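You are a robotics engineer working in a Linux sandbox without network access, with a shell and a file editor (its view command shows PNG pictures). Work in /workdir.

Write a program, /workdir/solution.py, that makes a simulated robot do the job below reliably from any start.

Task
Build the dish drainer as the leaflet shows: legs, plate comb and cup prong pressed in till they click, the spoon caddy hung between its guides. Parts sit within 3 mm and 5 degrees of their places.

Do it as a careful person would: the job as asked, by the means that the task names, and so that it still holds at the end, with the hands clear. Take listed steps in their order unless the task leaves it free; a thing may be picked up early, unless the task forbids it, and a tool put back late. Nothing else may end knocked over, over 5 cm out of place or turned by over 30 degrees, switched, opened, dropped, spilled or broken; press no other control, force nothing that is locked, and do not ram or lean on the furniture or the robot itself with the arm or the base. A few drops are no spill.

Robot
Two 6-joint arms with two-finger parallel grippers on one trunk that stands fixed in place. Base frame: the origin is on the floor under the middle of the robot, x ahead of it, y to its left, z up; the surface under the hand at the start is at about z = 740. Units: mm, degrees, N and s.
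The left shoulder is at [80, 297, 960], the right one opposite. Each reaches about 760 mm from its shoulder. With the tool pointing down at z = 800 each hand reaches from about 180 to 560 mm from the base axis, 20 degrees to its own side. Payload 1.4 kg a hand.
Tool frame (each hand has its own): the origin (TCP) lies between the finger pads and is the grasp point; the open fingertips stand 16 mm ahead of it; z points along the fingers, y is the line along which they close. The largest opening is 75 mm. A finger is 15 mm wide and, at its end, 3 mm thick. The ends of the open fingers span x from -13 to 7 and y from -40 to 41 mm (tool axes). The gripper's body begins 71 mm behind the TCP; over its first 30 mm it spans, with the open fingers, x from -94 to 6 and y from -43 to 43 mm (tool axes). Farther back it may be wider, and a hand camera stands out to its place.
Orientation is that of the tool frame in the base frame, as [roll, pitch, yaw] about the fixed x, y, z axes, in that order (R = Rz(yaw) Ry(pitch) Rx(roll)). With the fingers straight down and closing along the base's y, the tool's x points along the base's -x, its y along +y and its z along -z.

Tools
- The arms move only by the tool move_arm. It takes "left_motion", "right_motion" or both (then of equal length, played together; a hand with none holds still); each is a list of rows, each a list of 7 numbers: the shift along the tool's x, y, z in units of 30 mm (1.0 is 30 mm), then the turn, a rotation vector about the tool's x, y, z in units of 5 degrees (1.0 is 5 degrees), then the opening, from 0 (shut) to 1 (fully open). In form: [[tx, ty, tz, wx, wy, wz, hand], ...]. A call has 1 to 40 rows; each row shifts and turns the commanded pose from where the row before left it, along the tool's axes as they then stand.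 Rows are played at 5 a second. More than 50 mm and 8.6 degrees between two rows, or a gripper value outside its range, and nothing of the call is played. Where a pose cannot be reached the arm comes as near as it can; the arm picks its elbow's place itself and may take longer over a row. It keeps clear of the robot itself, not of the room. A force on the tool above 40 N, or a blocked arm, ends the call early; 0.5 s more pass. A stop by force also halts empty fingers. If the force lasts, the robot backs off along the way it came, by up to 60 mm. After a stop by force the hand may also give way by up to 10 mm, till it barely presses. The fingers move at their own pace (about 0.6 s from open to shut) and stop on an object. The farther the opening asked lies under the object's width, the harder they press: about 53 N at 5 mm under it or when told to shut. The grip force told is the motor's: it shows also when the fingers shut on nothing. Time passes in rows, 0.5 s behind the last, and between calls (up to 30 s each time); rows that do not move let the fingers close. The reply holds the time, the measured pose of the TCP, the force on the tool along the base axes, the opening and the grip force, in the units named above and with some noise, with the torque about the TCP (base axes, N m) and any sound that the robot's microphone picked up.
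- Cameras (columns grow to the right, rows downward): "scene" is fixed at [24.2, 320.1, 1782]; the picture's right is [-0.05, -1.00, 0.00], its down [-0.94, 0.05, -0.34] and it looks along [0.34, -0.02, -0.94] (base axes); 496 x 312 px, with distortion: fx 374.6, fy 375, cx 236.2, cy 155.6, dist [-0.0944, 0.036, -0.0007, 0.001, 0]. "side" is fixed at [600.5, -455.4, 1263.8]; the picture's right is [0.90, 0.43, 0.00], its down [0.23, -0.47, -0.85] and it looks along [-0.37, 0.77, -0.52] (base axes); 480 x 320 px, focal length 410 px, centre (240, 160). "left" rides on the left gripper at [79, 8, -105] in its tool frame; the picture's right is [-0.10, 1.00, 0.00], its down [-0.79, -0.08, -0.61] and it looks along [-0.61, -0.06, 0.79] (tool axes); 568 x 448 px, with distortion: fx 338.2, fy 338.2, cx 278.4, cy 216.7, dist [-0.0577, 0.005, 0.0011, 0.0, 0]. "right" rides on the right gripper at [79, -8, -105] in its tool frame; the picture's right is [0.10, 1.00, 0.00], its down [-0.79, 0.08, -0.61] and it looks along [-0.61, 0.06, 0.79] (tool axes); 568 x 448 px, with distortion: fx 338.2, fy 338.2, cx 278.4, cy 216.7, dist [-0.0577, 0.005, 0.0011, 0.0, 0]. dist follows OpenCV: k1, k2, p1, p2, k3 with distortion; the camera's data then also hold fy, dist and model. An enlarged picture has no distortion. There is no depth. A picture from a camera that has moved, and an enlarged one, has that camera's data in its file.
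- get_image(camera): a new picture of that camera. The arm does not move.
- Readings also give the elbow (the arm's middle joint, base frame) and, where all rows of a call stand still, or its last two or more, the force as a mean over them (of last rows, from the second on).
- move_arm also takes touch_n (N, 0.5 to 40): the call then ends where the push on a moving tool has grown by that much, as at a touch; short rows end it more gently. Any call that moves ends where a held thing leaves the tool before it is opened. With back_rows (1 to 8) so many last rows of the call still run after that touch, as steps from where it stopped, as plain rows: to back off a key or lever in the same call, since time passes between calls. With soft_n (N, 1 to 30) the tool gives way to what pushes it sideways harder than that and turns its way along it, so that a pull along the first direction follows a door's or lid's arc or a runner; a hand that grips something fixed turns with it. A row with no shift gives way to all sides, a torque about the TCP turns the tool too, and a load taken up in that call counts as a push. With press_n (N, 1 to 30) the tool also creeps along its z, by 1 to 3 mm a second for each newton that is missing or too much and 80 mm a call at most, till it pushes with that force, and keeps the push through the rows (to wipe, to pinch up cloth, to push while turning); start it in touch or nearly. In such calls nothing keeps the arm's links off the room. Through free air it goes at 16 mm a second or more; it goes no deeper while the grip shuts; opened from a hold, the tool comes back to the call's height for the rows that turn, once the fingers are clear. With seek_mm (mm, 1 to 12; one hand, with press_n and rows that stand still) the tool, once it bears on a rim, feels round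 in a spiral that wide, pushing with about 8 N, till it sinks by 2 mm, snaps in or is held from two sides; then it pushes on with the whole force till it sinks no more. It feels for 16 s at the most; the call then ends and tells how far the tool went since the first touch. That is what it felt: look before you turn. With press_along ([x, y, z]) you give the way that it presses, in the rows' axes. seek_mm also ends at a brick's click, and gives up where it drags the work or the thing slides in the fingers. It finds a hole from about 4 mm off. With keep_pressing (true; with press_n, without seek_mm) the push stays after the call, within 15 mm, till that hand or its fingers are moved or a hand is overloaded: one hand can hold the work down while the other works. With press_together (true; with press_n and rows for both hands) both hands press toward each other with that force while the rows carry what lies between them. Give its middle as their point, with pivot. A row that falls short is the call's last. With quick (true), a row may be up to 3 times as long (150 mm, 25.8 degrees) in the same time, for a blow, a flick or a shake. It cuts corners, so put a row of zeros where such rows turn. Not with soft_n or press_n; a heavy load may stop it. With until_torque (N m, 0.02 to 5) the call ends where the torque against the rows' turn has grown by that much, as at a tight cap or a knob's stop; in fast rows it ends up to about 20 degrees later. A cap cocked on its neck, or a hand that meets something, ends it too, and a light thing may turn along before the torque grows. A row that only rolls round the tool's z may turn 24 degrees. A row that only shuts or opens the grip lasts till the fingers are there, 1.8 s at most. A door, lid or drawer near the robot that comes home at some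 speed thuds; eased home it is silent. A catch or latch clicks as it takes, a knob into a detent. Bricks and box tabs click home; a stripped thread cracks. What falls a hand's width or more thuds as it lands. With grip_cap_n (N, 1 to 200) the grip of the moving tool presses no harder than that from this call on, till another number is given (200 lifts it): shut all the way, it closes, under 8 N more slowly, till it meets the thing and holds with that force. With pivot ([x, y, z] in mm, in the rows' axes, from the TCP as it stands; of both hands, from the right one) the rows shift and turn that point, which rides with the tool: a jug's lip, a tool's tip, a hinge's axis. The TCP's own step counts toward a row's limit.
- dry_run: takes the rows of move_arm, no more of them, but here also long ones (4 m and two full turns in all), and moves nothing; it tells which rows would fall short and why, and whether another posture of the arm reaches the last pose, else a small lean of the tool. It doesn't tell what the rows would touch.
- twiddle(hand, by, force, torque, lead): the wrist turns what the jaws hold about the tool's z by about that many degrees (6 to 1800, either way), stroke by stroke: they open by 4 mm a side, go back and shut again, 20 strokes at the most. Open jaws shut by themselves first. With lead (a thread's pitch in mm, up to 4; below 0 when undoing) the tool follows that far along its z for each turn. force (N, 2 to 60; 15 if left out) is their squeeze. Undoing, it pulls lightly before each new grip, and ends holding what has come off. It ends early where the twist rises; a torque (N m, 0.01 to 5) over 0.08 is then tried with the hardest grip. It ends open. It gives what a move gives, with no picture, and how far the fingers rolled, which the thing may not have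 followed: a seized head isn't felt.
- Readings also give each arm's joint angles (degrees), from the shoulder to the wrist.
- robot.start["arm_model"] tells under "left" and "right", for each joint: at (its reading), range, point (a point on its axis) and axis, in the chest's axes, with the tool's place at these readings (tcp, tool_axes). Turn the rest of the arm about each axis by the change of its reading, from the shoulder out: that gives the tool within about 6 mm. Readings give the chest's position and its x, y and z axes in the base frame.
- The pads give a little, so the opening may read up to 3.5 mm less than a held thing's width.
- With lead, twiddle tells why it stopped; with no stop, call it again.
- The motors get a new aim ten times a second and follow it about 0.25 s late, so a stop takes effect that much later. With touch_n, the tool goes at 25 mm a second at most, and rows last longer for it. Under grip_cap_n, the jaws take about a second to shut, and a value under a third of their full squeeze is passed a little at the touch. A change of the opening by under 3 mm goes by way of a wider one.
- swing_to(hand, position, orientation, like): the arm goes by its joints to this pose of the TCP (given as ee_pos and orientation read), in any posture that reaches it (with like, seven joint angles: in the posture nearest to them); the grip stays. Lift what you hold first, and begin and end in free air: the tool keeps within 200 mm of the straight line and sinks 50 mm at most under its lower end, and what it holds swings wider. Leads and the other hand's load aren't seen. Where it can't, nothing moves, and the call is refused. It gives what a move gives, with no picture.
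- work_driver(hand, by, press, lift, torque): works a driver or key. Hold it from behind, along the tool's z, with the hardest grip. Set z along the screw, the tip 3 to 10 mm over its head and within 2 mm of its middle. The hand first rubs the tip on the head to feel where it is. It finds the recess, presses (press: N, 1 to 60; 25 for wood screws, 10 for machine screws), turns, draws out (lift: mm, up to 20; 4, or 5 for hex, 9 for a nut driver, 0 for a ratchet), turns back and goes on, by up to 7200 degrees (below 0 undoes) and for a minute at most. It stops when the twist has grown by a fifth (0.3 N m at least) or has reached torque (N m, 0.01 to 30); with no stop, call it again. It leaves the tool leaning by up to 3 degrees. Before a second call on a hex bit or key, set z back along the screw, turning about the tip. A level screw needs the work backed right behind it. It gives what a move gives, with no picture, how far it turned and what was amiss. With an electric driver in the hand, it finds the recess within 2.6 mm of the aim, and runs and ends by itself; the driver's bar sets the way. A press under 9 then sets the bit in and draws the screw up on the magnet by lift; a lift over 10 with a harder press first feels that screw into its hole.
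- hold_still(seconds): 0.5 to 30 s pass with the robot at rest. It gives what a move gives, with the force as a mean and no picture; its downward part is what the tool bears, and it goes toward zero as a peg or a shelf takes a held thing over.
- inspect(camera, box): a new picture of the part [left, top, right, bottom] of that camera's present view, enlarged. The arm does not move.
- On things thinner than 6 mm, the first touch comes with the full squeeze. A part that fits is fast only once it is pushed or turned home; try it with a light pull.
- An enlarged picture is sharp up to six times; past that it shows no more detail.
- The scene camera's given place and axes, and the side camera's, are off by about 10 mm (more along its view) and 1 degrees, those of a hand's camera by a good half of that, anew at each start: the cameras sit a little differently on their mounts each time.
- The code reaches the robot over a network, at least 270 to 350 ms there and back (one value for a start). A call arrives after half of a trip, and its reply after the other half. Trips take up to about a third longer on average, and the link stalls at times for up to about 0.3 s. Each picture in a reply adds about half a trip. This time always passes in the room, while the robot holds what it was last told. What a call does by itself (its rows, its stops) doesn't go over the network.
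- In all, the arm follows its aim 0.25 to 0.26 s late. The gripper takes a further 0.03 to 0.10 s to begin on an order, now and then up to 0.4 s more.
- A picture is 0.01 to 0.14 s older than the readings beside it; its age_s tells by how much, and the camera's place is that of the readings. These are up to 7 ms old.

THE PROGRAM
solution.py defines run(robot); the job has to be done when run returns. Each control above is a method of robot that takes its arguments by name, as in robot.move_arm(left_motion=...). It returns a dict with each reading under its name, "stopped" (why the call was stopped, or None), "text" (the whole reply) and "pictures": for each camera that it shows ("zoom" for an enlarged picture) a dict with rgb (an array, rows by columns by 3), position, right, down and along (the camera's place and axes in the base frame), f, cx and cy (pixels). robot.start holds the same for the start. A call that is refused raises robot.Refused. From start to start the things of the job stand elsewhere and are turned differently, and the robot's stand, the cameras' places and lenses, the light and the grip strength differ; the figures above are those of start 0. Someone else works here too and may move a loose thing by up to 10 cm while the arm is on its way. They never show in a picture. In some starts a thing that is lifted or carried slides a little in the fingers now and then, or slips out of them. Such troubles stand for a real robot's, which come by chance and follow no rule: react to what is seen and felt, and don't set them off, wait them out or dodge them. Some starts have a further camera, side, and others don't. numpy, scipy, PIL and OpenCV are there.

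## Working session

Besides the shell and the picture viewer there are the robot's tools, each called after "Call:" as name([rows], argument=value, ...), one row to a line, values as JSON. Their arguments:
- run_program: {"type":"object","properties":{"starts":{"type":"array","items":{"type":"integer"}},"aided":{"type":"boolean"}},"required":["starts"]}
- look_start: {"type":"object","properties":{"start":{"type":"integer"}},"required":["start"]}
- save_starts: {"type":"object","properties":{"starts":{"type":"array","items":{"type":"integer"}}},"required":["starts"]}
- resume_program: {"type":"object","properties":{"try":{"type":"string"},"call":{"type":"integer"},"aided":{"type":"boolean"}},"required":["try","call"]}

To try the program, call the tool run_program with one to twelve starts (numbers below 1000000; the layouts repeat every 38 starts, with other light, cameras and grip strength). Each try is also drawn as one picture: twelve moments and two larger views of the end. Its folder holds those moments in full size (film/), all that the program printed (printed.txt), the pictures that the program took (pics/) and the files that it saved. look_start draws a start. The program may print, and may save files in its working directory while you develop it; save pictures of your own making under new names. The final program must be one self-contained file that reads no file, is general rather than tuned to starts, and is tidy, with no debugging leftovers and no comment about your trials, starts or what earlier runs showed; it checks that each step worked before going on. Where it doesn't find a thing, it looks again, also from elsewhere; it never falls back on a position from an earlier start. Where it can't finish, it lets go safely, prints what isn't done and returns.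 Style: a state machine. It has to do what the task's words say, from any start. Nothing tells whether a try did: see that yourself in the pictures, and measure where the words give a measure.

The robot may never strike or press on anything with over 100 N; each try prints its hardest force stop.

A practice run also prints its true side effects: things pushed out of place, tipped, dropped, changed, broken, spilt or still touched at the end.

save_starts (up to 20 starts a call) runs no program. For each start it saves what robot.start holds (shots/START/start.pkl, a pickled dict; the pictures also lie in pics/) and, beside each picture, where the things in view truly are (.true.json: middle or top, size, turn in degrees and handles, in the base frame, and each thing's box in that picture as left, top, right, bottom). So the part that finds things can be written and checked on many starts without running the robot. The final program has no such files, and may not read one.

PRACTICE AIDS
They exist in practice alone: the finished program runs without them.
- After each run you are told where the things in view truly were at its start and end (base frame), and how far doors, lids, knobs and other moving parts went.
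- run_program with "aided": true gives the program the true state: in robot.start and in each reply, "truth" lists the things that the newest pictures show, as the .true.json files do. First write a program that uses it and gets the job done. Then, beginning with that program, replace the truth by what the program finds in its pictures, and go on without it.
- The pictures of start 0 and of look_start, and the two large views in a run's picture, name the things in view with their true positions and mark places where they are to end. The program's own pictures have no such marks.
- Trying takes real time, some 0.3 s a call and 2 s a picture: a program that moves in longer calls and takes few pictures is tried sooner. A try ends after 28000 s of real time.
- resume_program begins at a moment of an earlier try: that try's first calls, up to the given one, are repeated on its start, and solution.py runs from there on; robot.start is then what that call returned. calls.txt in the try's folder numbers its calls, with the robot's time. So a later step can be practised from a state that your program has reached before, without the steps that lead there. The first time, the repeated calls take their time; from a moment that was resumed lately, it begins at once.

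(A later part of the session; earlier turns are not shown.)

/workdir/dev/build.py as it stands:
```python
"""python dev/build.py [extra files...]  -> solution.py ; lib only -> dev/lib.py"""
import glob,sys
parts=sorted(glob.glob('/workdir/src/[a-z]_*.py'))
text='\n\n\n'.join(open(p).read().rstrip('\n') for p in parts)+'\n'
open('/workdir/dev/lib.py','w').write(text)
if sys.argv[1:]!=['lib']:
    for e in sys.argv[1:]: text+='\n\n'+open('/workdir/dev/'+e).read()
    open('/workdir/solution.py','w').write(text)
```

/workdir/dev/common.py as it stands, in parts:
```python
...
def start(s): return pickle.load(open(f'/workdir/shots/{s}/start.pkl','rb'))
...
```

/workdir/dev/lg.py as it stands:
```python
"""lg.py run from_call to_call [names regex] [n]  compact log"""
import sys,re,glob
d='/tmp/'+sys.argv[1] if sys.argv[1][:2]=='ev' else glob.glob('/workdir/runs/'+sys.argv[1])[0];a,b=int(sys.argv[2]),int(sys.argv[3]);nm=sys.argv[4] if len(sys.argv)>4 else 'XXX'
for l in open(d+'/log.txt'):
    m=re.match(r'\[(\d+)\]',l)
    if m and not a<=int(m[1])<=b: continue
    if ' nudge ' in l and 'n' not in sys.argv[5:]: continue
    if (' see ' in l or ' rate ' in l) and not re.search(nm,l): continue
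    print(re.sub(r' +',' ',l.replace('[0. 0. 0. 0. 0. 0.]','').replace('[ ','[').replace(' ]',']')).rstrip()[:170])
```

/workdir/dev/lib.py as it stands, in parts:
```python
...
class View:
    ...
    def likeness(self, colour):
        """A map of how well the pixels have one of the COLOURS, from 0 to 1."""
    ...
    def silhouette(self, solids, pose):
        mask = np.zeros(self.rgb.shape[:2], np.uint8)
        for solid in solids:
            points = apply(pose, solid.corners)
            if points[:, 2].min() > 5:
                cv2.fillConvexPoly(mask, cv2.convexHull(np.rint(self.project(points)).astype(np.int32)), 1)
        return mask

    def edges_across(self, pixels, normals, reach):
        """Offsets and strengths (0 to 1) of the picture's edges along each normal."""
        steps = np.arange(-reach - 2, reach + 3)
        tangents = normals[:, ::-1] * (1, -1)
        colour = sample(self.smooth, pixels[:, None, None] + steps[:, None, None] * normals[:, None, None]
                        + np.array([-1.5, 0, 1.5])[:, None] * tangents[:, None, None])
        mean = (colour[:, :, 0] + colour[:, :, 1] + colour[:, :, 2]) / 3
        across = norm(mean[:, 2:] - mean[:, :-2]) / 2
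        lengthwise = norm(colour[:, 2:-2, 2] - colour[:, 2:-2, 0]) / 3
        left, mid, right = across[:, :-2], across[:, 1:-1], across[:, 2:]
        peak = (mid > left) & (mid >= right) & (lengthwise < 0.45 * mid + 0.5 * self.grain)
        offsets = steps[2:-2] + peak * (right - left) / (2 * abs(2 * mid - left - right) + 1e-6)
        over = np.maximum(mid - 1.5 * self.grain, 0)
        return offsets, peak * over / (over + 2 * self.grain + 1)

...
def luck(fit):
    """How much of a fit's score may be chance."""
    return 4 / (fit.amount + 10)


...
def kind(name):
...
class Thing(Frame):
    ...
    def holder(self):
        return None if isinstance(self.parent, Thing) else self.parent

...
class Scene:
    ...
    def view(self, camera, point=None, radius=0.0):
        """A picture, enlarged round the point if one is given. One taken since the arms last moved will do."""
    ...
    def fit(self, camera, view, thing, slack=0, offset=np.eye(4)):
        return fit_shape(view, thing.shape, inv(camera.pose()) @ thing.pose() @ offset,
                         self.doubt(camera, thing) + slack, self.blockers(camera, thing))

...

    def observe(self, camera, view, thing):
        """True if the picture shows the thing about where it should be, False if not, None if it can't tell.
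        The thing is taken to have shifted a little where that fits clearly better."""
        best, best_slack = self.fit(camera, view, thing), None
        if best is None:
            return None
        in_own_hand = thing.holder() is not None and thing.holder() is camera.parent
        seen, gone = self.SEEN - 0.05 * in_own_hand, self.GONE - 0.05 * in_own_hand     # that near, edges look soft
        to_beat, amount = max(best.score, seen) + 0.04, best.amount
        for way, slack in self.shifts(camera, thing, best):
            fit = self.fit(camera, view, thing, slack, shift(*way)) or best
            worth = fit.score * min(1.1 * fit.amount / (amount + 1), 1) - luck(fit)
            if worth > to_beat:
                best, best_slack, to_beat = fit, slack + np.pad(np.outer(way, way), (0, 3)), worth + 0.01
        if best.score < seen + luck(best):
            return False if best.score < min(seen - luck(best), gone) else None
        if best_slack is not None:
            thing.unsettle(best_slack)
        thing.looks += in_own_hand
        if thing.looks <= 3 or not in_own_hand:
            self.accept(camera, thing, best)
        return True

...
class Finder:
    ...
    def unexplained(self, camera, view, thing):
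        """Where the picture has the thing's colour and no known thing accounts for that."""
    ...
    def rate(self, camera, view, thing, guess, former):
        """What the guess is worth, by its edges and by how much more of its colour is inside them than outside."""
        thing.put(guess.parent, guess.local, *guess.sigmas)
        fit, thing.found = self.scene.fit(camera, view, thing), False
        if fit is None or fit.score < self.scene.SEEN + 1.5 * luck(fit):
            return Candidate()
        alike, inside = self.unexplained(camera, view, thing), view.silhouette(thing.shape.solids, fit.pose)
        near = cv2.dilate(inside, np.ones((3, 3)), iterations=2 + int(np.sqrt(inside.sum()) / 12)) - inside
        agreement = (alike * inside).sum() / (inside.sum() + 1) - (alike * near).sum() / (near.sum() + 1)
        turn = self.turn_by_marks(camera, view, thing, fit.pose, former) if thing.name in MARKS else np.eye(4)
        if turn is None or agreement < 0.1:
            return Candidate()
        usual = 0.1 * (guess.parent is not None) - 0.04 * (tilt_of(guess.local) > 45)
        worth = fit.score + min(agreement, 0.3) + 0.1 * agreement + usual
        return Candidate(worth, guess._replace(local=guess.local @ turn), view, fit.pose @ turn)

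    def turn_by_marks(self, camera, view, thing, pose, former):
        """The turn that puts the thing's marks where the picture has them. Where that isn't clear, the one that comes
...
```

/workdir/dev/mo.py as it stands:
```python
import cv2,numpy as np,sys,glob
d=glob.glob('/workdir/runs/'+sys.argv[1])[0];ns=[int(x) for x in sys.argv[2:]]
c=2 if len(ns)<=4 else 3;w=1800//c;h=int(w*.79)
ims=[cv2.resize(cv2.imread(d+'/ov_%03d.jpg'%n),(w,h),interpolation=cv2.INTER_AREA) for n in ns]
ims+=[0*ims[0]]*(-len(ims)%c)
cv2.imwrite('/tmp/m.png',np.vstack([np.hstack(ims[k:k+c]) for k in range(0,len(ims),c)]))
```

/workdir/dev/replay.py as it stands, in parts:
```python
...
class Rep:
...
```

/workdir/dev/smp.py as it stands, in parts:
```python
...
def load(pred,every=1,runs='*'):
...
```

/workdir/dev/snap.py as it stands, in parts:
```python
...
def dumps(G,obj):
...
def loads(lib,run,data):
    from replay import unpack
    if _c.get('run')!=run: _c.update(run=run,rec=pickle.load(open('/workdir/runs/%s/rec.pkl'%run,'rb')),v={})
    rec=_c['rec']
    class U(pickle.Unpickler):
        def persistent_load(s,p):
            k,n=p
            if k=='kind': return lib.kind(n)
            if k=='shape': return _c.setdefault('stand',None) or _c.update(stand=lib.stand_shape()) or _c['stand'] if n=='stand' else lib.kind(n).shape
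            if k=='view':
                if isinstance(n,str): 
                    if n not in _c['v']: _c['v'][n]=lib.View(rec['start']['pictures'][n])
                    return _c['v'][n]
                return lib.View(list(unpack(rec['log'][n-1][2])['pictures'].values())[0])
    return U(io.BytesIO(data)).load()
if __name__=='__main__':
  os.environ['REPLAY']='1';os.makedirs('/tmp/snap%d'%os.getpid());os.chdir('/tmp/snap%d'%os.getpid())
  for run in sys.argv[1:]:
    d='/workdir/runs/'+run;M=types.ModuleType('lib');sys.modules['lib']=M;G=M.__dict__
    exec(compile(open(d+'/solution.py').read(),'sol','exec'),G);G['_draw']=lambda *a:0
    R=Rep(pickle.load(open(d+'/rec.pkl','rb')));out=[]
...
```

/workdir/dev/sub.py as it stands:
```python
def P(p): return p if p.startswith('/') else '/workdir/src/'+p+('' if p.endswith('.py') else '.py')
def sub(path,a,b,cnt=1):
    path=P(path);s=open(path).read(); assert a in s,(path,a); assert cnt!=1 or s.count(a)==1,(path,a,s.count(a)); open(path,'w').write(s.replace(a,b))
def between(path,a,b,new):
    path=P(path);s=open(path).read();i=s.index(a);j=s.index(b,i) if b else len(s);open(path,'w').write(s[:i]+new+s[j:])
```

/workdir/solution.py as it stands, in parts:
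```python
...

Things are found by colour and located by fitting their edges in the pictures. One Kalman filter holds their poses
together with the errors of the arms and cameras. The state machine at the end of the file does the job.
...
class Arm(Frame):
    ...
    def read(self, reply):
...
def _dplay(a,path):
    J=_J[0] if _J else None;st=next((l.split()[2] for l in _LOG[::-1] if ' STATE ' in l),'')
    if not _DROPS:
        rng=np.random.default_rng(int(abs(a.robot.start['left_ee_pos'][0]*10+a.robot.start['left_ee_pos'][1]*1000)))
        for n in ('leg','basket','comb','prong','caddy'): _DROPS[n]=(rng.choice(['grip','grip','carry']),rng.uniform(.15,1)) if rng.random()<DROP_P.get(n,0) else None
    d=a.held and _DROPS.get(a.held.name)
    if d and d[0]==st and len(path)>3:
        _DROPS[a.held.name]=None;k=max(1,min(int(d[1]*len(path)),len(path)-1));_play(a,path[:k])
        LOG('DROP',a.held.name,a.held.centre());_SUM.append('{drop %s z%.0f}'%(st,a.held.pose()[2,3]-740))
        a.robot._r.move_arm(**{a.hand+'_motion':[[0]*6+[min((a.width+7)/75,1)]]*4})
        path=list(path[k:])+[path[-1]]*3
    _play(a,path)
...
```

Call:
run_program(starts=[146,147,148,149,150,151,152,153], aided=true)

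```text
start 146: the program ran to its end; ended at 1179 s after 1045 calls; force stops 0; side effects: none; picture: runs/034_start146/film.png
truly, at the start (base frame, mm): drainer drip pan middle [413.0, 199.0, 751.0], turned -4.0 degrees; drainer basket middle [461.0, 563.0, 772.0], turned -170.0 degrees; spoon caddy middle [389.0, -206.0, 782.0], turned -93.0 degrees; drainer leg middle [363.0, -54.0, 784.0], turned 87.0 degrees; drainer leg middle [359.0, -114.0, 784.0], turned 87.0 degrees; drainer leg middle [423.0, -58.0, 784.0], turned 87.0 degrees; drainer leg middle [419.0, -118.0, 784.0], turned 87.0 degrees; plate comb middle [511.0, -98.0, 771.0], turned -93.0 degrees; cup prong middle [504.0, -217.0, 787.0], turned 87.0 degrees; yellow parts tray middle [438.0, -139.0, 750.0], turned -93.0 degrees; drainer leaflet middle [712.0, 131.0, 873.0], turned -89.0 degrees
truly, at the end (base frame, mm): drainer drip pan middle [413.0, 199.0, 751.0], turned -4.0 degrees; drainer basket middle [413.0, 199.0, 844.0], turned 177.0 degrees; spoon caddy middle [359.0, 313.0, 835.0], turned 177.0 degrees; drainer leg middle [532.0, 262.0, 787.0], turned 131.0 degrees; drainer leg middle [302.0, 276.0, 787.0], turned -154.0 degrees; drainer leg middle [523.0, 122.0, 787.0], turned 116.0 degrees; drainer leg middle [294.0, 136.0, 787.0], turned 116.0 degrees; plate comb middle [463.0, 196.0, 844.0], turned -4.0 degrees; cup prong middle [338.0, 203.0, 860.0], turned 114.0 degrees
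approach: the leg is not where it was
carry: the pan is not where it was
grip: the caddy has slipped out
The dish drainer is built.
 leg:l(1)*12 leg:l(1)*12 leg:l?leg! leg:l(1)*12 leg:r(2)*12 bas:l?pan!(1) com:r_ com:l(0)*4 pro:r(5)*12 cad:r{drop grip z55}! cad:r_ cad:l(14)(-0) | wall 1601 cpu 116

start 147: the program ran to its end; ended at 958 s after 883 calls; force stops 0; side effects: none; picture: runs/034_start147/film.png
truly, at the start (base frame, mm): drainer drip pan middle [452.0, 183.0, 751.0], turned 168.0 degrees; drainer basket middle [449.0, 598.0, 772.0], turned -118.0 degrees; spoon caddy middle [416.0, -211.0, 782.0], turned -80.0 degrees; drainer leg middle [356.0, -69.0, 784.0], turned 100.0 degrees; drainer leg middle [366.0, -128.0, 784.0], turned 100.0 degrees; drainer leg middle [415.0, -58.0, 784.0], turned 100.0 degrees; drainer leg middle [426.0, -117.0, 784.0], turned 100.0 degrees; plate comb middle [520.0, -73.0, 771.0], turned 93.0 degrees; cup prong middle [531.0, -195.0, 787.0], turned 100.0 degrees; yellow parts tray middle [449.0, -134.0, 750.0], turned -80.0 degrees
truly, at the end (base frame, mm): drainer drip pan middle [453.0, 183.0, 751.0], turned 168.0 degrees; drainer basket middle [453.0, 183.0, 844.0], turned 168.0 degrees; spoon caddy middle [417.0, 304.0, 835.0], turned 168.0 degrees; drainer leg middle [579.0, 228.0, 787.0], turned 138.0 degrees; drainer leg middle [551.0, 91.0, 787.0], turned 123.0 degrees; drainer leg middle [354.0, 275.0, 787.0], turned 137.0 degrees; drainer leg middle [326.0, 138.0, 787.0], turned 139.0 degrees; plate comb middle [502.0, 173.0, 844.0], turned -12.0 degrees; cup prong middle [380.0, 198.0, 860.0], turned 119.0 degrees
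The dish drainer is built.
 leg:l(1)*12 leg:l(1)*12 leg:l(1)*12 leg:r(2)*12 bas:l(0) com:l(-0)*4 pro:r{drop grip z4}(5)*12 cad:r{drop grip z5}_ cad:l(14)(1) | wall 1359 cpu 89

start 148: the program ran to its end; ended at 1019 s after 955 calls; force stops 0; side effects: none; picture: runs/034_start148/film.png
truly, at the start (base frame, mm): drainer drip pan middle [450.0, 172.0, 751.0], turned 0.0 degrees; drainer basket middle [463.0, 447.0, 772.0], turned -24.0 degrees; spoon caddy middle [437.0, -246.0, 782.0], turned -2.0 degrees; drainer leg middle [430.0, -82.0, 784.0], turned 87.0 degrees; drainer leg middle [427.0, -141.0, 784.0], turned 87.0 degrees; drainer leg middle [490.0, -84.0, 784.0], turned 87.0 degrees; drainer leg middle [487.0, -144.0, 784.0], turned 87.0 degrees; plate comb middle [578.0, -123.0, 771.0], turned -93.0 degrees; cup prong middle [573.0, -243.0, 787.0], turned 87.0 degrees; yellow parts tray middle [506.0, -165.0, 750.0], turned -93.0 degrees
truly, at the end (base frame, mm): drainer drip pan middle [454.0, 176.0, 751.0], turned 1.0 degrees; drainer basket middle [454.0, 176.0, 844.0], turned 1.0 degrees; spoon caddy middle [516.0, 66.0, 835.0], turned 1.0 degrees; drainer leg middle [568.0, 248.0, 787.0], turned 121.0 degrees; drainer leg middle [338.0, 244.0, 787.0], turned 76.0 degrees; drainer leg middle [570.0, 108.0, 787.0], turned 120.0 degrees; drainer leg middle [340.0, 104.0, 787.0], turned 106.0 degrees; plate comb middle [404.0, 175.0, 844.0], turned 1.0 degrees; cup prong middle [529.0, 177.0, 861.0], turned 118.0 degrees
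approach: the caddy is not where it was
The dish drainer is built.
 leg:l(1)*12 leg:l(1)*8 leg:r?cad! leg:l(1)*8 leg:r(2)*12 bas:l(2) com:r(0)*4 pro:r(6)*8 cad:r{drop grip z7}(13)(6)(15)(7)(13)(0) | wall 1456 cpu 91

start 149: the program ran to its end; ended at 1121 s after 1022 calls; force stops 0; side effects: none; picture: runs/034_start149/film.png
truly, at the start (base frame, mm): drainer drip pan middle [523.0, 184.0, 751.0], turned 147.0 degrees; drainer basket middle [571.0, 595.0, 772.0], turned 58.0 degrees; spoon caddy middle [520.0, -271.0, 782.0], turned 5.0 degrees; drainer leg middle [471.0, -109.0, 784.0], turned 91.0 degrees; drainer leg middle [472.0, -169.0, 784.0], turned 91.0 degrees; drainer leg middle [531.0, -108.0, 784.0], turned 91.0 degrees; drainer leg middle [532.0, -168.0, 784.0], turned 91.0 degrees; plate comb middle [622.0, -141.0, 771.0], turned -89.0 degrees; cup prong middle [624.0, -261.0, 787.0], turned 91.0 degrees
truly, at the end (base frame, mm): drainer drip pan middle [534.0, 186.0, 751.0], turned 146.0 degrees; drainer basket middle [535.0, 187.0, 844.0], turned -34.0 degrees; spoon caddy middle [522.0, 61.0, 835.0], turned -34.0 degrees; drainer leg middle [669.0, 180.0, 787.0], turned 116.0 degrees; drainer leg middle [591.0, 64.0, 787.0], turned 116.0 degrees; drainer leg middle [478.0, 308.0, 787.0], turned 131.0 degrees; drainer leg middle [400.0, 192.0, 787.0], turned 131.0 degrees; plate comb middle [493.0, 215.0, 844.0], turned -34.0 degrees; cup prong middle [597.0, 145.0, 860.0], turned 166.0 degrees
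carry: the comb has slipped out
grip: the caddy has slipped out
The dish drainer is built.
 leg:l(1)*12 leg:l(1)*12 leg:r(1)*12 leg:r(3)*12 bas:l(3) com:r{drop carry z88}! com:l(0)*4 pro:r_ pro:l(5)*12 cad:r{drop grip z13}! cad:r(15)(1) | wall 1596 cpu 108

start 150: the program ran to its end; ended at 1556 s after 1255 calls; force stops 0; side effects: none; picture: runs/034_start150/film.png
truly, at the start (base frame, mm): drainer drip pan middle [464.0, 159.0, 751.0], turned -96.0 degrees; drainer basket middle [425.0, 490.0, 772.0], turned -113.0 degrees; spoon caddy middle [419.0, -255.0, 782.0], turned -80.0 degrees; drainer leg middle [358.0, -114.0, 784.0], turned 100.0 degrees; drainer leg middle [369.0, -173.0, 784.0], turned 100.0 degrees; drainer leg middle [417.0, -103.0, 784.0], turned 100.0 degrees; drainer leg middle [428.0, -162.0, 784.0], turned 100.0 degrees; plate comb middle [512.0, -121.0, 771.0], turned -80.0 degrees; cup prong middle [523.0, -231.0, 787.0], turned 141.0 degrees; yellow parts tray middle [452.0, -178.0, 750.0], turned -80.0 degrees; drainer leaflet middle [730.0, 208.0, 873.0], turned -90.0 degrees
truly, at the end (base frame, mm): drainer drip pan middle [465.0, 159.0, 751.0], turned -96.0 degrees; drainer basket middle [465.0, 159.0, 844.0], turned 84.0 degrees; spoon caddy middle [293.0, 19.0, 766.0], turned 0.0 degrees; drainer leg middle [546.0, 267.0, 787.0], turned 143.0 degrees; drainer leg middle [523.0, 38.0, 787.0], turned 129.0 degrees; drainer leg middle [407.0, 281.0, 787.0], turned 144.0 degrees; drainer leg middle [384.0, 52.0, 787.0], turned 115.0 degrees; plate comb middle [460.0, 110.0, 844.0], turned -96.0 degrees; cup prong middle [473.0, 234.0, 860.0], turned -105.0 degrees
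grip: the caddy has slipped out
set_down: the caddy does not come down
set_down: the caddy does not come down
set_down: the caddy is not in the hand as it should be
set_down: the caddy does not come down
set_down: the caddy does not come down
set_down: the caddy does not come down
set_down: the caddy does not come down
set_down: the caddy does not come down
set_down: the caddy does not come down
set_down: the caddy does not come down
Not fitted: caddy
 leg:l(-0)*12 leg:l(1)*12 leg:l(1)*12 leg:r(1)*8 bas:l(2) com:r(10)(0)*4 pro:r_ pro:l(6)*12 cad:r{drop grip z51}! cad:r_ cad:r_!_!_!_!_!_!_!_!_!_!! | wall 2382 cpu 270

start 151: the program ran to its end; ended at 1234 s after 1151 calls; force stops 0; side effects: none; picture: runs/034_start151/film.png
truly, at the start (base frame, mm): drainer drip pan middle [516.0, 236.0, 751.0], turned 158.0 degrees; drainer basket middle [554.0, 590.0, 772.0], turned 121.0 degrees; spoon caddy middle [510.0, -240.0, 782.0], turned -173.0 degrees; drainer leg middle [469.0, -73.0, 784.0], turned 92.0 degrees; drainer leg middle [472.0, -133.0, 784.0], turned 92.0 degrees; drainer leg middle [529.0, -71.0, 784.0], turned 92.0 degrees; drainer leg middle [532.0, -131.0, 784.0], turned 92.0 degrees; plate comb middle [645.0, -108.0, 771.0], turned -89.0 degrees; cup prong middle [646.0, -227.0, 787.0], turned 11.0 degrees; yellow parts tray middle [552.0, -150.0, 750.0], turned -88.0 degrees
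truly, at the end (base frame, mm): drainer drip pan middle [531.0, 240.0, 751.0], turned 156.0 degrees; drainer basket middle [530.0, 239.0, 844.0], turned 156.0 degrees; spoon caddy middle [521.0, 365.0, 835.0], turned 156.0 degrees; drainer leg middle [664.0, 257.0, 787.0], turned 126.0 degrees; drainer leg middle [608.0, 129.0, 787.0], turned 111.0 degrees; drainer leg middle [454.0, 350.0, 787.0], turned 142.0 degrees; drainer leg middle [397.0, 222.0, 787.0], turned 127.0 degrees; plate comb middle [576.0, 219.0, 844.0], turned -24.0 degrees; cup prong middle [462.0, 269.0, 860.0], turned 34.0 degrees
approach: the comb is not where it was
grip: the caddy has slipped out
The dish drainer is built.
 leg:l(1)*12 leg:l(1)*12 leg:l(13)(1)*12 leg:r(3)*12 bas:l(3) com:r!?com com:r_ com:l(0)*4 pro:r_ pro:l(5)*12 cad:r{drop grip z58}! cad:r_ cad:l(15)(2) | wall 1643 cpu 116

start 152: the program ran to its end; ended at 937 s after 889 calls; force stops 0; side effects: none; picture: runs/034_start152/film.png
truly, at the start (base frame, mm): drainer drip pan middle [364.0, 339.0, 751.0], turned -105.0 degrees; drainer basket middle [431.0, 677.0, 772.0], turned 161.0 degrees; spoon caddy middle [381.0, -71.0, 782.0], turned -84.0 degrees; drainer leg middle [330.0, 74.0, 784.0], turned 96.0 degrees; drainer leg middle [337.0, 15.0, 784.0], turned 96.0 degrees; drainer leg middle [390.0, 81.0, 784.0], turned 96.0 degrees; drainer leg middle [397.0, 22.0, 784.0], turned 96.0 degrees; plate comb middle [483.0, 57.0, 771.0], turned -84.0 degrees; cup prong middle [497.0, -63.0, 787.0], turned 96.0 degrees; yellow parts tray middle [419.0, 4.0, 750.0], turned -84.0 degrees; drainer leaflet middle [680.0, 310.0, 873.0], turned -90.0 degrees
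truly, at the end (base frame, mm): drainer drip pan middle [362.0, 338.0, 751.0], turned -105.0 degrees; drainer basket middle [363.0, 337.0, 844.0], turned -105.0 degrees; spoon caddy middle [240.0, 307.0, 835.0], turned -105.0 degrees; drainer leg middle [459.0, 431.0, 787.0], turned 136.0 degrees; drainer leg middle [401.0, 209.0, 787.0], turned 135.0 degrees; drainer leg middle [323.0, 467.0, 787.0], turned 150.0 degrees; drainer leg middle [266.0, 244.0, 787.0], turned 76.0 degrees; plate comb middle [375.0, 386.0, 844.0], turned 75.0 degrees; cup prong middle [344.0, 264.0, 860.0], turned 111.0 degrees
approach: the caddy is not where it was
grip: the caddy has slipped out
The dish drainer is built.
 leg:l(2)*8 leg:l(2)*12 leg:l(1)*12 leg:l(1)*12 bas:l(5) com:l(0)*4 pro:l! pro:l{drop grip z6}(10)(3)*12 cad:l{drop grip z79}! cad:l(14)(1) | wall 1397 cpu 93

start 153: the program ran to its end; ended at 1456 s after 1398 calls; force stops 0; side effects: none; picture: runs/034_start153/film.png
truly, at the start (base frame, mm): drainer drip pan middle [405.0, 130.0, 751.0], turned 7.0 degrees; drainer basket middle [396.0, 508.0, 772.0], turned 103.0 degrees; spoon caddy middle [445.0, -232.0, 782.0], turned -153.0 degrees; drainer leg middle [393.0, -91.0, 784.0], turned 92.0 degrees; drainer leg middle [395.0, -151.0, 784.0], turned 92.0 degrees; drainer leg middle [453.0, -89.0, 784.0], turned 92.0 degrees; drainer leg middle [455.0, -149.0, 784.0], turned 92.0 degrees; plate comb middle [537.0, -110.0, 771.0], turned 63.0 degrees; cup prong middle [548.0, -241.0, 787.0], turned 92.0 degrees; yellow parts tray middle [476.0, -168.0, 750.0], turned -88.0 degrees
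truly, at the end (base frame, mm): drainer drip pan middle [407.0, 136.0, 751.0], turned 7.0 degrees; drainer basket middle [407.0, 137.0, 844.0], turned 7.0 degrees; spoon caddy middle [481.0, 34.0, 835.0], turned 7.0 degrees; drainer leg middle [512.0, 220.0, 787.0], turned 127.0 degrees; drainer leg middle [284.0, 191.0, 787.0], turned 127.0 degrees; drainer leg middle [530.0, 81.0, 787.0], turned 112.0 degrees; drainer leg middle [302.0, 52.0, 787.0], turned 128.0 degrees; plate comb middle [358.0, 130.0, 844.0], turned -172.0 degrees; cup prong middle [481.0, 146.0, 860.0], turned 129.0 degrees
grip: stopped in row 9 (left hand): the held thing left the tool; the commanded pose is now the measured one
grip: the comb has slipped out
carry: the caddy has slipped out
seat: the caddy does not go in
The dish drainer is built.
 leg:l(1)*12 leg:l(1)*12 leg:r(3)*12 leg:r(2)*12 bas:l! bas:l(1) com:r{drop grip z80}! com:r(1)*4 pro:r{drop grip z3}(6)*8 cad:r{drop carry z135}! cad:r_ cad:r_ cad:r(15)(12)(14)(12)(14)(-7)!(53)(14)(1)! cad:r(13)(-0) | wall 2117 cpu 152
```

```bash
cd /workdir/dev; grep "STATE\|SETBACK\|PLAN\|FIND\|LOOKAL\|DROP" ../runs/034_start150/log.txt | grep -i "caddy" | grep -v "search\|examine\|recover\|choose" | cut -c1-150 | sed -n '5,45p'
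```

```text
[516] PLAN caddy right 9.39 lean 10.0 [ 0. -4. 65.] w 55 False [285.   -9.1 740. ]
[516] STATE approach caddy t=848
[530] STATE grip caddy t=878
[532] DROP caddy [ 429.  -232.8  828.7]
[533] SETBACK the caddy has slipped out
[535] STATE survey caddy t=892
[542] FIND scene caddy True [ 502.6 -219.5  770.4] 80.71
[545] LOOKALIKES caddy [72.  46.4 43.4 51.4 70.8 53.5 45.6 45.6]
[548] LOOKALIKES caddy [77.3 52.8 48.7 44.5 78.2 52.4 58.6 57.4]
[551] LOOKALIKES caddy [56.2 29.7 30.1 29.5 50.  37.1 39.2 32. ]
[551] PLAN caddy right 28.86 lean 80.0 [ 0.  0. 20.] w 55 False [318.9  57.3 765.1]
[551] STATE approach caddy t=923
[563] STATE grip caddy t=948
[566] STATE carry caddy t=953
[566] PLAN caddy right 24.24 lean 81.76 [ 0.5  0.  19.6] w 55 False [318.9  57.3 765.1]
[571] STATE set_down caddy t=965
[580] STATE release caddy t=981
[589] LOOKALIKES caddy [55.2 37.  40.6 39.9 62.7 36.5 40.8 42.1]
[592] LOOKALIKES caddy [62.7 37.9 49.  42.5 69.5 47.4 47.  39.6]
[595] LOOKALIKES caddy [56.5 32.3 44.4 36.8 65.4 41.5 42.7 35.1]
[599] PLAN caddy right 35.08 lean 70.0 [ 0.  0. 20.] w 55 False [300.  177.7 765.1]
[599] STATE approach caddy t=1023
[617] STATE grip caddy t=1070
[620] STATE carry caddy t=1075
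[620] PLAN caddy right 27.7 lean 69.73 [ 0.7  0.6 19.1] w 55 False [300.  177.7 765.1]
[625] STATE set_down caddy t=1084
[634] SETBACK the caddy does not come down
[635] STATE survey caddy t=1105
[639] PLAN caddy right 32.95 lean 69.72 [ 0.7  0.6 19.1] w 55 False [300.   77.7 765.1]
[639] STATE carry caddy t=1113
[639] PLAN caddy right 32.95 lean 69.72 [ 0.7  0.6 19.1] w 55 False [300.   77.7 765.1]
[644] STATE set_down caddy t=1134
[650] SETBACK the caddy does not come down
[651] STATE survey caddy t=1152
[655] PLAN caddy right 35.77 lean 69.72 [ 0.7  0.6 19.1] w 55 False [318.9   7.3 765.1]
[655] STATE carry caddy t=1158
[655] PLAN caddy right 35.77 lean 69.72 [ 0.7  0.6 19.1] w 55 False [318.9   7.3 765.1]
[657] STATE set_down caddy t=1180
[659] SETBACK the caddy is not in the hand as it should be
[660] STATE survey caddy t=1190
[664] PLAN caddy right 39.34 lean 69.72 [ 0.7  0.6 19.2] w 55 False [300.  177.7 765.1]
```

```bash
cd /workdir/dev; python lg.py 034_start150 620 660 caddy | grep -v "GONE\|SITS\|STATE\|PLAN" | cut -c1-150; ls ../runs/034_start150/ov_5[4-9]* | tr '\n' ' ' | sed 's/[^ ]*ov_//g'; python mo.py 034_start150 551 584 595 620 627 646
```

```text
[620] see right caddy* ?? 0.32/182 0.33/186 0.32/186 0.20/174 0.04/171 T [8.7 23.6 2.8]
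[622] see right caddy* ?? 0.33/179 0.33/181 0.25/172 0.19/172 0.16/172 T [8.1 23.2 2.8]
[627] see right caddy* ?? 0.29/176 0.30/179 0.26/177 0.17/174 0.12/174 T [6.8 23. 2.5]
[631] lower False 2.5 miss [-0.1 0.2 -6.6] max 0.31 rot [0.2 0.2 0.2] F [-0.7 -2.6 4.9] h 10.65
[634] lower False None miss [-0.5 -1.6 -16.3] max 1.68 rot [-0.2 0.4 0.1] F [-0.8 -3.8 7.3] h 10.47
[634] SETBACK the caddy does not come down
[641] see right caddy* ?? 0.32/176 0.30/186 0.25/171 0.18/182 0.13/171 T [7.9 23. 3.1]
[646] see right caddy* ?? 0.31/176 0.34/176 0.25/176 0.17/173 0.14/173 T [8.1 22.3 3.6]
[649] lower False 2.5 miss [0.3 -0.7 -6.4] max 0.82 rot [-0.1 0.1 -0.] F [1. 1. 5.9] h 10.41
[650] lower False None miss [-0.2 -1. -16.2] max 1.04 rot [-0.2 0.1 -0.] F [-0.5 -0.2 7.] h 10.22
[650] SETBACK the caddy does not come down
[657] see right caddy* ?? 0.29/176 0.29/176 0.25/172 0.18/174 0.12/173 T [6.5 22. 2.9]
[659] see right caddy* NO 0.25/175 0.25/176 0.23/171 0.20/174 0.09/174 T [4.8 22.7 3.5]
[659] SETBACK the caddy is not in the hand as it should be
544.jpg 547.jpg 550.jpg 551.jpg 553.jpg 557.jpg 559.jpg 566.jpg 568.jpg 573.jpg 584.jpg 588.jpg 591.jpg 594.jpg 595.jpg 
```

View /tmp/m.png

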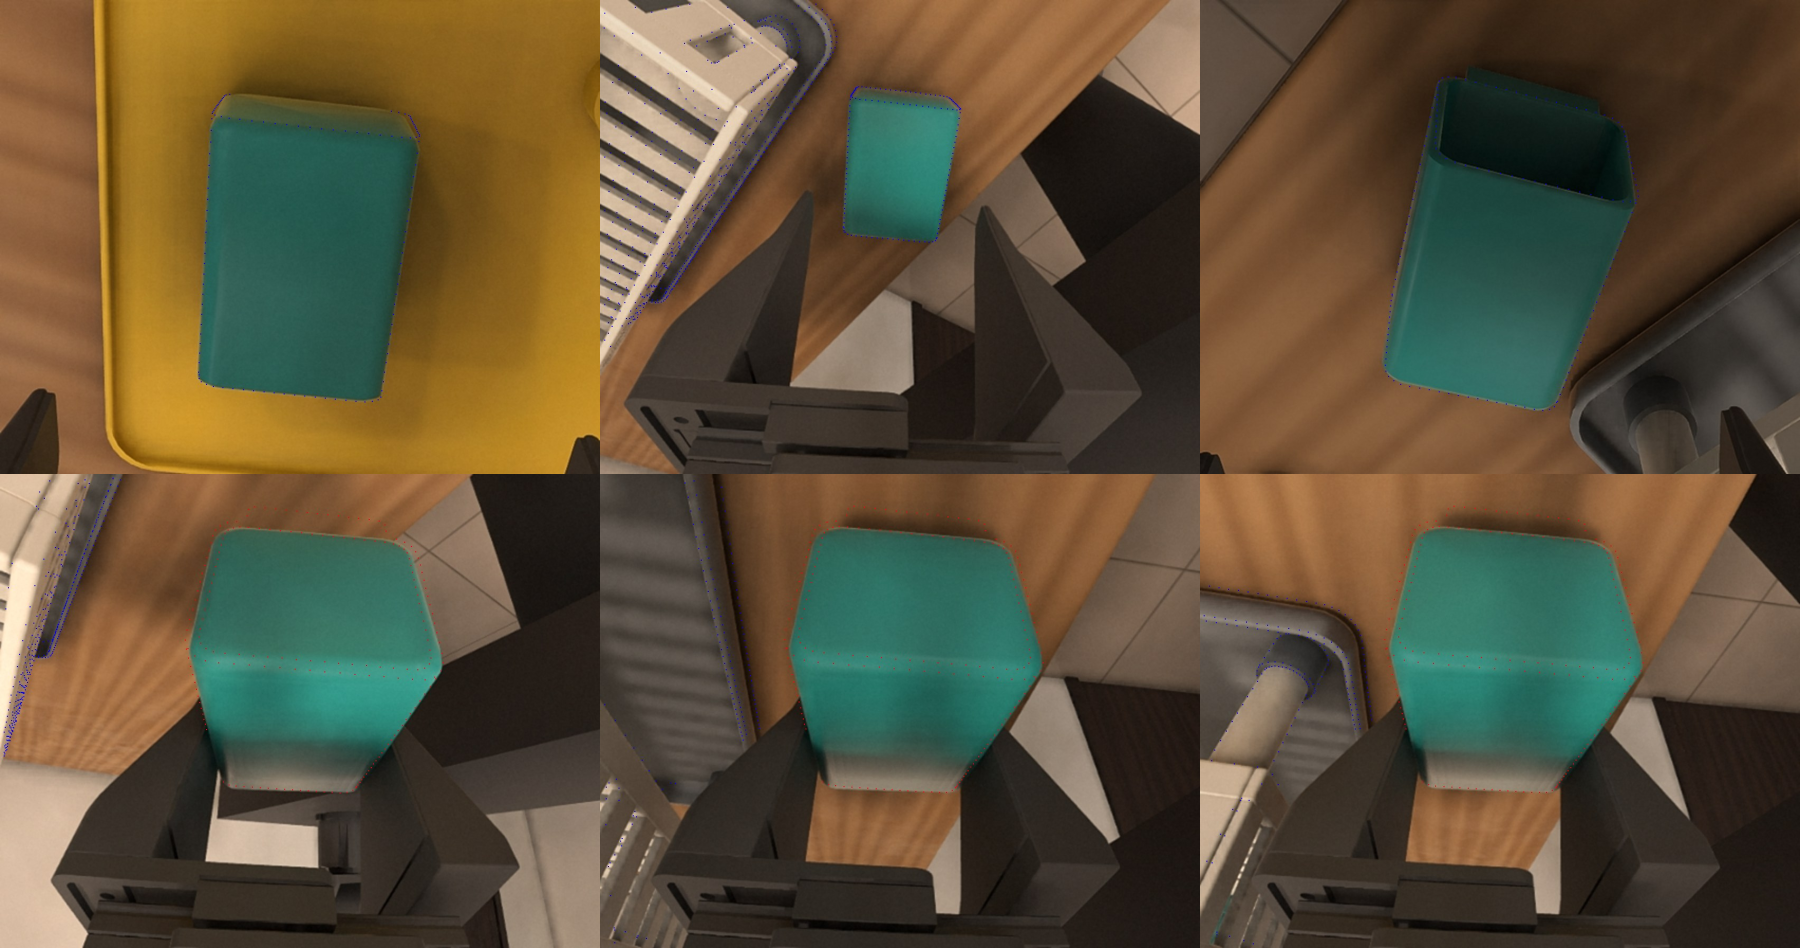

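```bash
cd /workdir/dev; cat > t_look.py <<'E'
"""t_look.py RUN STOP: snapshots at each lookalike rating -> /workdir/snap/look/RUN.pkl"""
from snap import *
os.environ['REPLAY']='1';os.makedirs('/tmp/snap%d'%os.getpid());os.chdir('/tmp/snap%d'%os.getpid());os.makedirs('/workdir/snap/look',exist_ok=True)
run=sys.argv[1];d='/workdir/runs/'+run;M=types.ModuleType('lib');sys.modules['lib']=M;G=M.__dict__
exec(compile(open(d+'/solution.py').read().replace('a.robot._r.move_arm(','dict('),'sol','exec'),G);G['_draw']=lambda *a:0
R=Rep(pickle.load(open(d+'/rec.pkl','rb')),int(sys.argv[2]));out=[]
vi=G['View'].__init__;ob=G['Finder'].rate_lookalikes
def init(s,p): vi(s,p);s.call=R.i or next(k for k,q in R.start['pictures'].items() if q is p)
G['View'].__init__=init
def rl(F,c,th):
    r=ob(F,c,th);out.append(dict(call=R.i,name=th.name,state=dumps(G,(F,c,th)),res=r,true=G['_true'](th)));return r
G['Finder'].rate_lookalikes=rl
try:
    with contextlib.redirect_stdout(io.StringIO()): G['run'](R)
except End: pass
pickle.dump(out,open('/workdir/snap/look/%s.pkl'%run,'wb'));print(run,len(out),R.i,len(R.log),flush=True)
E
grep -l "FIND .* caddy True .* \(8\|9\|17\)[0-9]\.[0-9]*$" ../runs/0[23]*/log.txt | cut -d/ -f3 | tr '\n' ' '
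export OMP_NUM_THREADS=1 OPENBLAS_NUM_THREADS=1
( for r in $(grep -l "FIND .* caddy True .* \(8\|9\|17\)[0-9]\.[0-9]*$" ../runs/02[6-8]*/log.txt ../runs/03*/log.txt | cut -d/ -f3); do echo $r $(( $(grep "LOOKALIKES" ../runs/$r/log.txt | tail -1 | cut -d']' -f1 | tr -d '[') + 1 )); done; for r in $(cd ../runs; ls -d 025_* 028_*); do echo $r 45; done ) > /tmp/l3
setsid nohup sh -c 'cat /tmp/l3 | xargs -P2 -L1 python t_look.py' > /tmp/s3.out 2>&1 &
sleep 1; python lg.py 034_start153 640 1000 XXX | grep -v "GONE.*False\|SITS\|STATE \(search\|choose\|exam\)\|lower True [012]" | cut -c1-150 | tail -62
```

```text
022_start69 023_start69 024_start89 025_start101 025_start94 026_start106 027_start111 027_start60 028_start111 033_start136 033_start137 033_start140 033_start143 033_start144 034_start150 034_start153 [642] LOOKALIKES caddy [49.2 42.1 33.8 38.7 41.6 37.3 38.6 37.]
[645] LOOKALIKES caddy [67.5 53.4 55.4 47.8 68.7 44.5 43. 54.5]
[648] LOOKALIKES caddy [66.3 45.9 45.2 38.9 66.4 42.9 55.1 50.8]
[652] PLAN caddy right 7.94 lean 45.0 [0. -4. 65.] w 55 True [458.1 33.6 797.6]
[652] STATE approach caddy t=1112
[665] STATE grip caddy t=1135
[666] width 55.2 [-0.5 0.4 0.7]
[668] STATE carry caddy t=1141
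[668] PLAN caddy right 3.75 lean 52.11 [-1.6 -14.3 67.1] w 55 True [458.1 33.6 797.6]
[673] STATE seat caddy t=1150
[691] lower True None miss [-0.2 -2.7 -0.9] max 2.85 rot [2.5 0.6 0.3] F [1.2 0.3 0.6] h 14.95
[698] lower False 0.6 miss [-0.7 -1.5 -4.8] max 1.71 rot [-0.5 0.8 -0.] F [1.9 0.2 3.4] h 12.6
[701] lower False None miss [ 0. -3.8 -19.2] max 3.83 rot [-1.1 0.6 -0.2] F [0.7 -1.7 5.1] h 12.44
[717] lower True None miss [1.7 -3.8 0.6] max 4.22 rot [2.4 0.9 -0.2] F [0.4 -0.3 1.] h 13.65
[725] lower False 0.6 miss [-1.5 -0.8 -4.9] max 1.74 rot [-0.9 0.9 -0.] F [2.9 -0.8 4.] h 12.78
[727] lower False None miss [-0.2 -2.9 -19.1] max 2.88 rot [-1.4 0.8 0.] F [2.9 -1.9 7.1] h 12.48
[744] lower True None miss [2. 0.3 0.1] max 1.98 rot [2.3 0.6 0.1] F [0.9 0.2 0.8] h 13.95
[761] lower True None miss [1.1 -0. -0.4] max 1.15 rot [0.1 0.3 0.2] F [-0.7 -0.3 0.7] h -6.53
[762] SETBACK the caddy does not go in
[762] STATE recover caddy t=1276
[763] STATE lay_down caddy t=1280
[763] PLAN caddy right 2.25 lean 51.92 [-1.2 -13.6 66.5] w 55 True [400.9 -230. 744.]
[776] lower True None miss [0.7 0.4 -0.8] max 0.84 rot [-0. -0.2 0.1] F [0.1 0.3 0.5] h 53.3
[788] lower True None miss [0.7 -0.5 -0.7] max 0.86 rot [0.1 -0.1 0.1] F [-0.2 -0.6 1.4] h 13.94
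[793] lower False None miss [-3. -0.3 -25.9] max 3.05 rot [-0.3 1.1 0.] F [-0.8 -0.5 2.1] h 0.64
[794] width 67.2 [-0.1 0.4 1.2]
[794] STATE recover caddy t=1329
[795] STATE survey caddy t=1332
[802] FIND scene caddy True [397.2 -225.9 787.3] 0.73
[805] LOOKALIKES caddy [56.5 23.6 40.9 25.8 52.6 38.2 46.4 33.3]
[808] LOOKALIKES caddy [57. 24.8 37. 25.3 49.7 34.7 30.1 39.8]
[811] LOOKALIKES caddy [54.5 24.9 41.2 27.1 50.3 33.4 38.8 35.3]
[811] PLAN caddy right 5.38 lean 25.0 [-5. -23.5 67.] w 2.5 True [458.3 34.8 797.4]
[811] STATE approach caddy t=1363
[821] STATE grip caddy t=1384
[822] width 2.0 [-0.7 0.1 1.7]
[824] STATE carry caddy t=1389
[824] PLAN caddy right 0.33 lean 23.61 [-4.8 -24.2 68.1] w 2 True [458.3 34.8 797.4]
[826] STATE seat caddy t=1396
[845] lower True None miss [0.7 -0.8 0.5] max 1.05 rot [3. 0.4 0.1] F [0.7 -0.1 0.4] h 13.47
[854] lower False None miss [-2.1 -3.3 -6.5] max 3.89 rot [0.7 1.2 0.] F [-0.4 -2. 6.1] h -0.1
[855] STATE release caddy t=1435
[855] height -0.1
[856] push 1 miss [0.1 -0.6 -0.7] F [-1.1 -0.6 1.]
[857] width 14.0 [-1.4 -1.3 -0.1]
[859] STATE survey caddy t=1444
[864] STATE finish caddy t=1453
```

```bash
cd /workdir/dev; python lg.py 034_start153 652 690 caddy | grep see | cut -c1-150; python mo.py 034_start153 660 668
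```

```text
[654] see right caddy ok 0.58/130 0.59/130 [2.6 -0. -0.4 -0.5 -0.1 0.1] T [-17.2 6.1 0.8]
[658] see right caddy ok 0.53/138 0.53/138 [0.3 0.3 0.3 -0.1 -0. 0.1] T [-17.2 6.1 0.7]
[660] see right caddy ok 0.45/146 0.39/146 [0.4 0.3 0. 0. -0. 0.1] T [-17.4 6.1 0.6]
[668] see right caddy* ok 0.40/135 0.40/136 0.40/136 0.47/135 0.28/132 [0.5 2. -4.5 -7.3 1.1 0.8] T [-19.7 8.8 -7.7]
[670] see right caddy* ok 0.53/136 0.41/135 0.54/127 0.18/123 0.19/117 [0.1 -0.5 0.4 0.2 -0.2 0.] T [-21.1 15.9 -4.4]
[675] see right caddy* ok 0.52/129 0.43/130 0.53/134 0.16/122 0.15/123 [0.1 -0. 0.2 0. -0.1 -0.1] T [-20.8 15.7 -3.7]
[677] see right caddy* ok 0.55/136 0.43/132 0.55/133 0.15/121 0.15/121 T [-20.5 15.8 -3.8]
[684] see right caddy* ok 0.61/122 0.57/112 T [-21.3 16.1 -4.]
```

View /tmp/m.png

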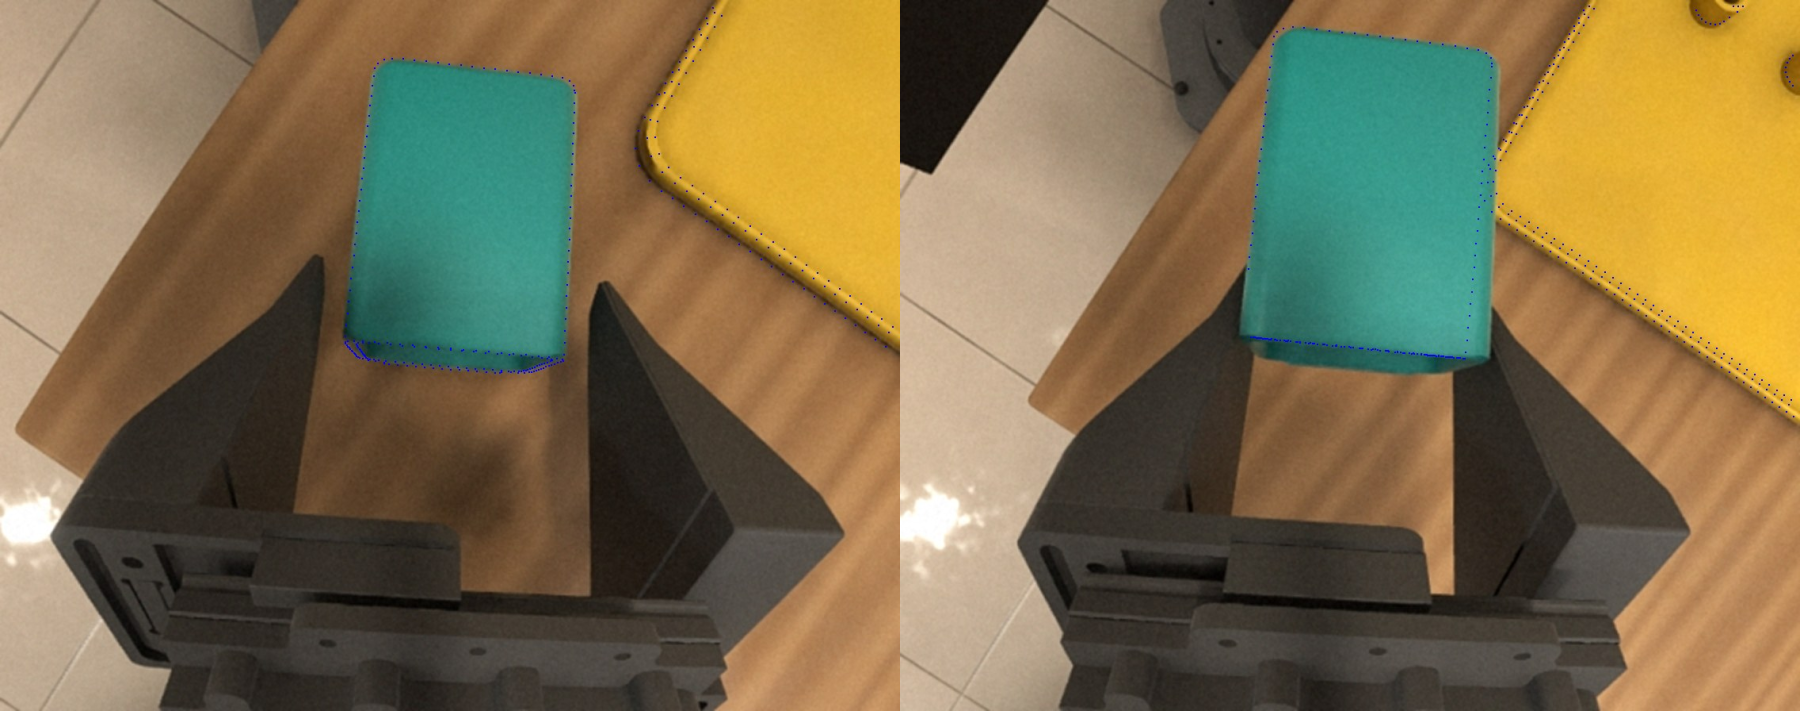

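```bash
cd /workdir/dev; cat > e_.py <<'E'
from sub import *
sub('c_vision','''    def edges_across(''','''    def agreement(self, alike, shape, pose):
        """How much more a map of likeness has inside the shape's outline than round it."""
        inside = self.silhouette(shape.solids, pose)
        near = cv2.dilate(inside, np.ones((3, 3)), iterations=2 + int(np.sqrt(inside.sum()) / 12)) - inside
        return (alike * inside).sum() / (inside.sum() + 1) - (alike * near).sum() / (near.sum() + 1)

    def edges_across(''')
between('h_find','        alike, inside = self.unexplained(','        turn = self.turn_by_marks(','''        agreement = view.agreement(self.unexplained(camera, view, thing), thing.shape, fit.pose)
''')
sub('g_scene','''        to_beat, amount = max(best.score, seen) + 0.04, best.amount
''','''        to_beat, amount = max(best.score, seen) + 0.04 + self.colour_credit(view, thing, best), best.amount
''')
sub('g_scene','''(amount + 1), 1) - luck(fit)
''','''(amount + 1), 1) - luck(fit)
            worth += self.colour_credit(view, thing, fit)
''')
sub('g_scene','''    def observe(self, camera, view, thing):''','''    def colour_credit(self, view, thing, fit):
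        """Seen edge-on, the held caddy's whole rim would suit any one line; its colour tells such a fit apart."""
        if thing is not self.caddy or not thing.holder():
            return 0
        return 0.7 * view.agreement(view.likeness(thing.kind.colour), thing.shape, fit.pose)

    def observe(self, camera, view, thing):''')
E
python e_.py; python build.py lib; sleep 500; cat /tmp/s3.out | wc -l; wc -l /tmp/l3
```

```text
1
35 /tmp/l3
```

```bash
cat /tmp/s3.out; pgrep -af t_look; free -m
```

```text
bash: line 45: setsid: command not found
               total        used        free      shared  buff/cache   available
Mem:            3984         424        3499          13         341        3560
Swap:              0           0           0
```

```bash
cd /workdir/dev; export OMP_NUM_THREADS=1 OPENBLAS_NUM_THREADS=1; grep -v "^028_start111 45" /tmp/l3 | xargs -P2 -L1 python t_look.py > /tmp/s3.out 2>&1; (python snap.py 034_start153 & python snap.py 034_start148; wait); cat /tmp/s3.out | tr '\n' ';'
```

```text
Still running in the background as job /tmp/bash_jobs.1000/3ad9c3567b0e (pid 23272).
```

```bash
cd /workdir/dev; sed -i "s|exec(compile(open(d+'/solution.py').read(),'sol'|exec(compile(open(d+'/solution.py').read().replace('a.robot._r.move_arm(','dict('),'sol'|" snap.py; cat /tmp/s3.out | tr '\n' ';'; for s in 146 148 151 152; do echo $s; grep -h "GONE? .* True\|SETBACK\| NO " ../runs/034_start$s/log.txt | cut -c1-130; grep FIND ../runs/034_start$s/log.txt | awk -F'[][]' '$2>45'; done
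```

```text
027_start111 3 39 677;026_start106 9 506 619;027_start60 9 478 554;028_start111 3 39 605;033_start136 9 538 637;033_start140 3 40 564;033_start137 12 690 698;033_start143 12 589 746;033_start144 15 801 876;034_start150 9 596 789;025_start100 3 45 532;025_start101 3 45 517;025_start102 3 45 404;034_start153 15 812 864;025_start103 3 45 535;025_start104 3 45 456;025_start94 3 45 563;025_start93 3 45 418;025_start95 3 45 398;025_start96 3 45 452;025_start97 3 45 445;025_start98 3 45 512;025_start99 3 45 451;028_start100 3 45 548;028_start114 3 45 428;028_start110 3 45 584;146
[175]    GONE? leg True 0.25/27 0.33/28
[175] SETBACK the leg is not where it was
[325]    see left pan NO 0.27/49 [0. 0. 0. 0. 0. 0.] T [ -4.7 -12.1  -0.2]
[331]    GONE? pan True 0.27/35 0.15/28
[331] SETBACK the pan is not where it was
[558] SETBACK the caddy has slipped out
[568] FIND scene caddy True [ 387.5 -220.6  785.5] 1.07
148
[175]    GONE? caddy True 0.25/42 0.43/27
[175] SETBACK the caddy is not where it was
[482] SETBACK stopped in row 4 (right hand): the arm was blocked; the commanded pose is now the measured one
151
[386]    see right comb NO 0.01/301 0.04/324 0.05/305 0.05/337 [0. 0. 0. 0. 0. 0.] T [50.5 41.8  0.3]
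[386] SETBACK the comb is not where it was
[392]    GONE? comb True 0.01/300 0.06/246
[608] SETBACK the caddy has slipped out
[394] FIND scene comb True [ 550.  -158.7  771.5] 0.0
[617] FIND scene caddy True [ 485.3 -242.5  786.2] 1.42
152
[398]    see left caddy NO 0.09/21 0.71/12 [0. 0. 0. 0. 0. 0.] T [-11.6  -9.6   1.6]
[400] SETBACK the caddy is not where it was
[495] SETBACK the caddy has slipped out
[505] FIND scene caddy True [ 346.5 -106.5  787.2] 0.97
```

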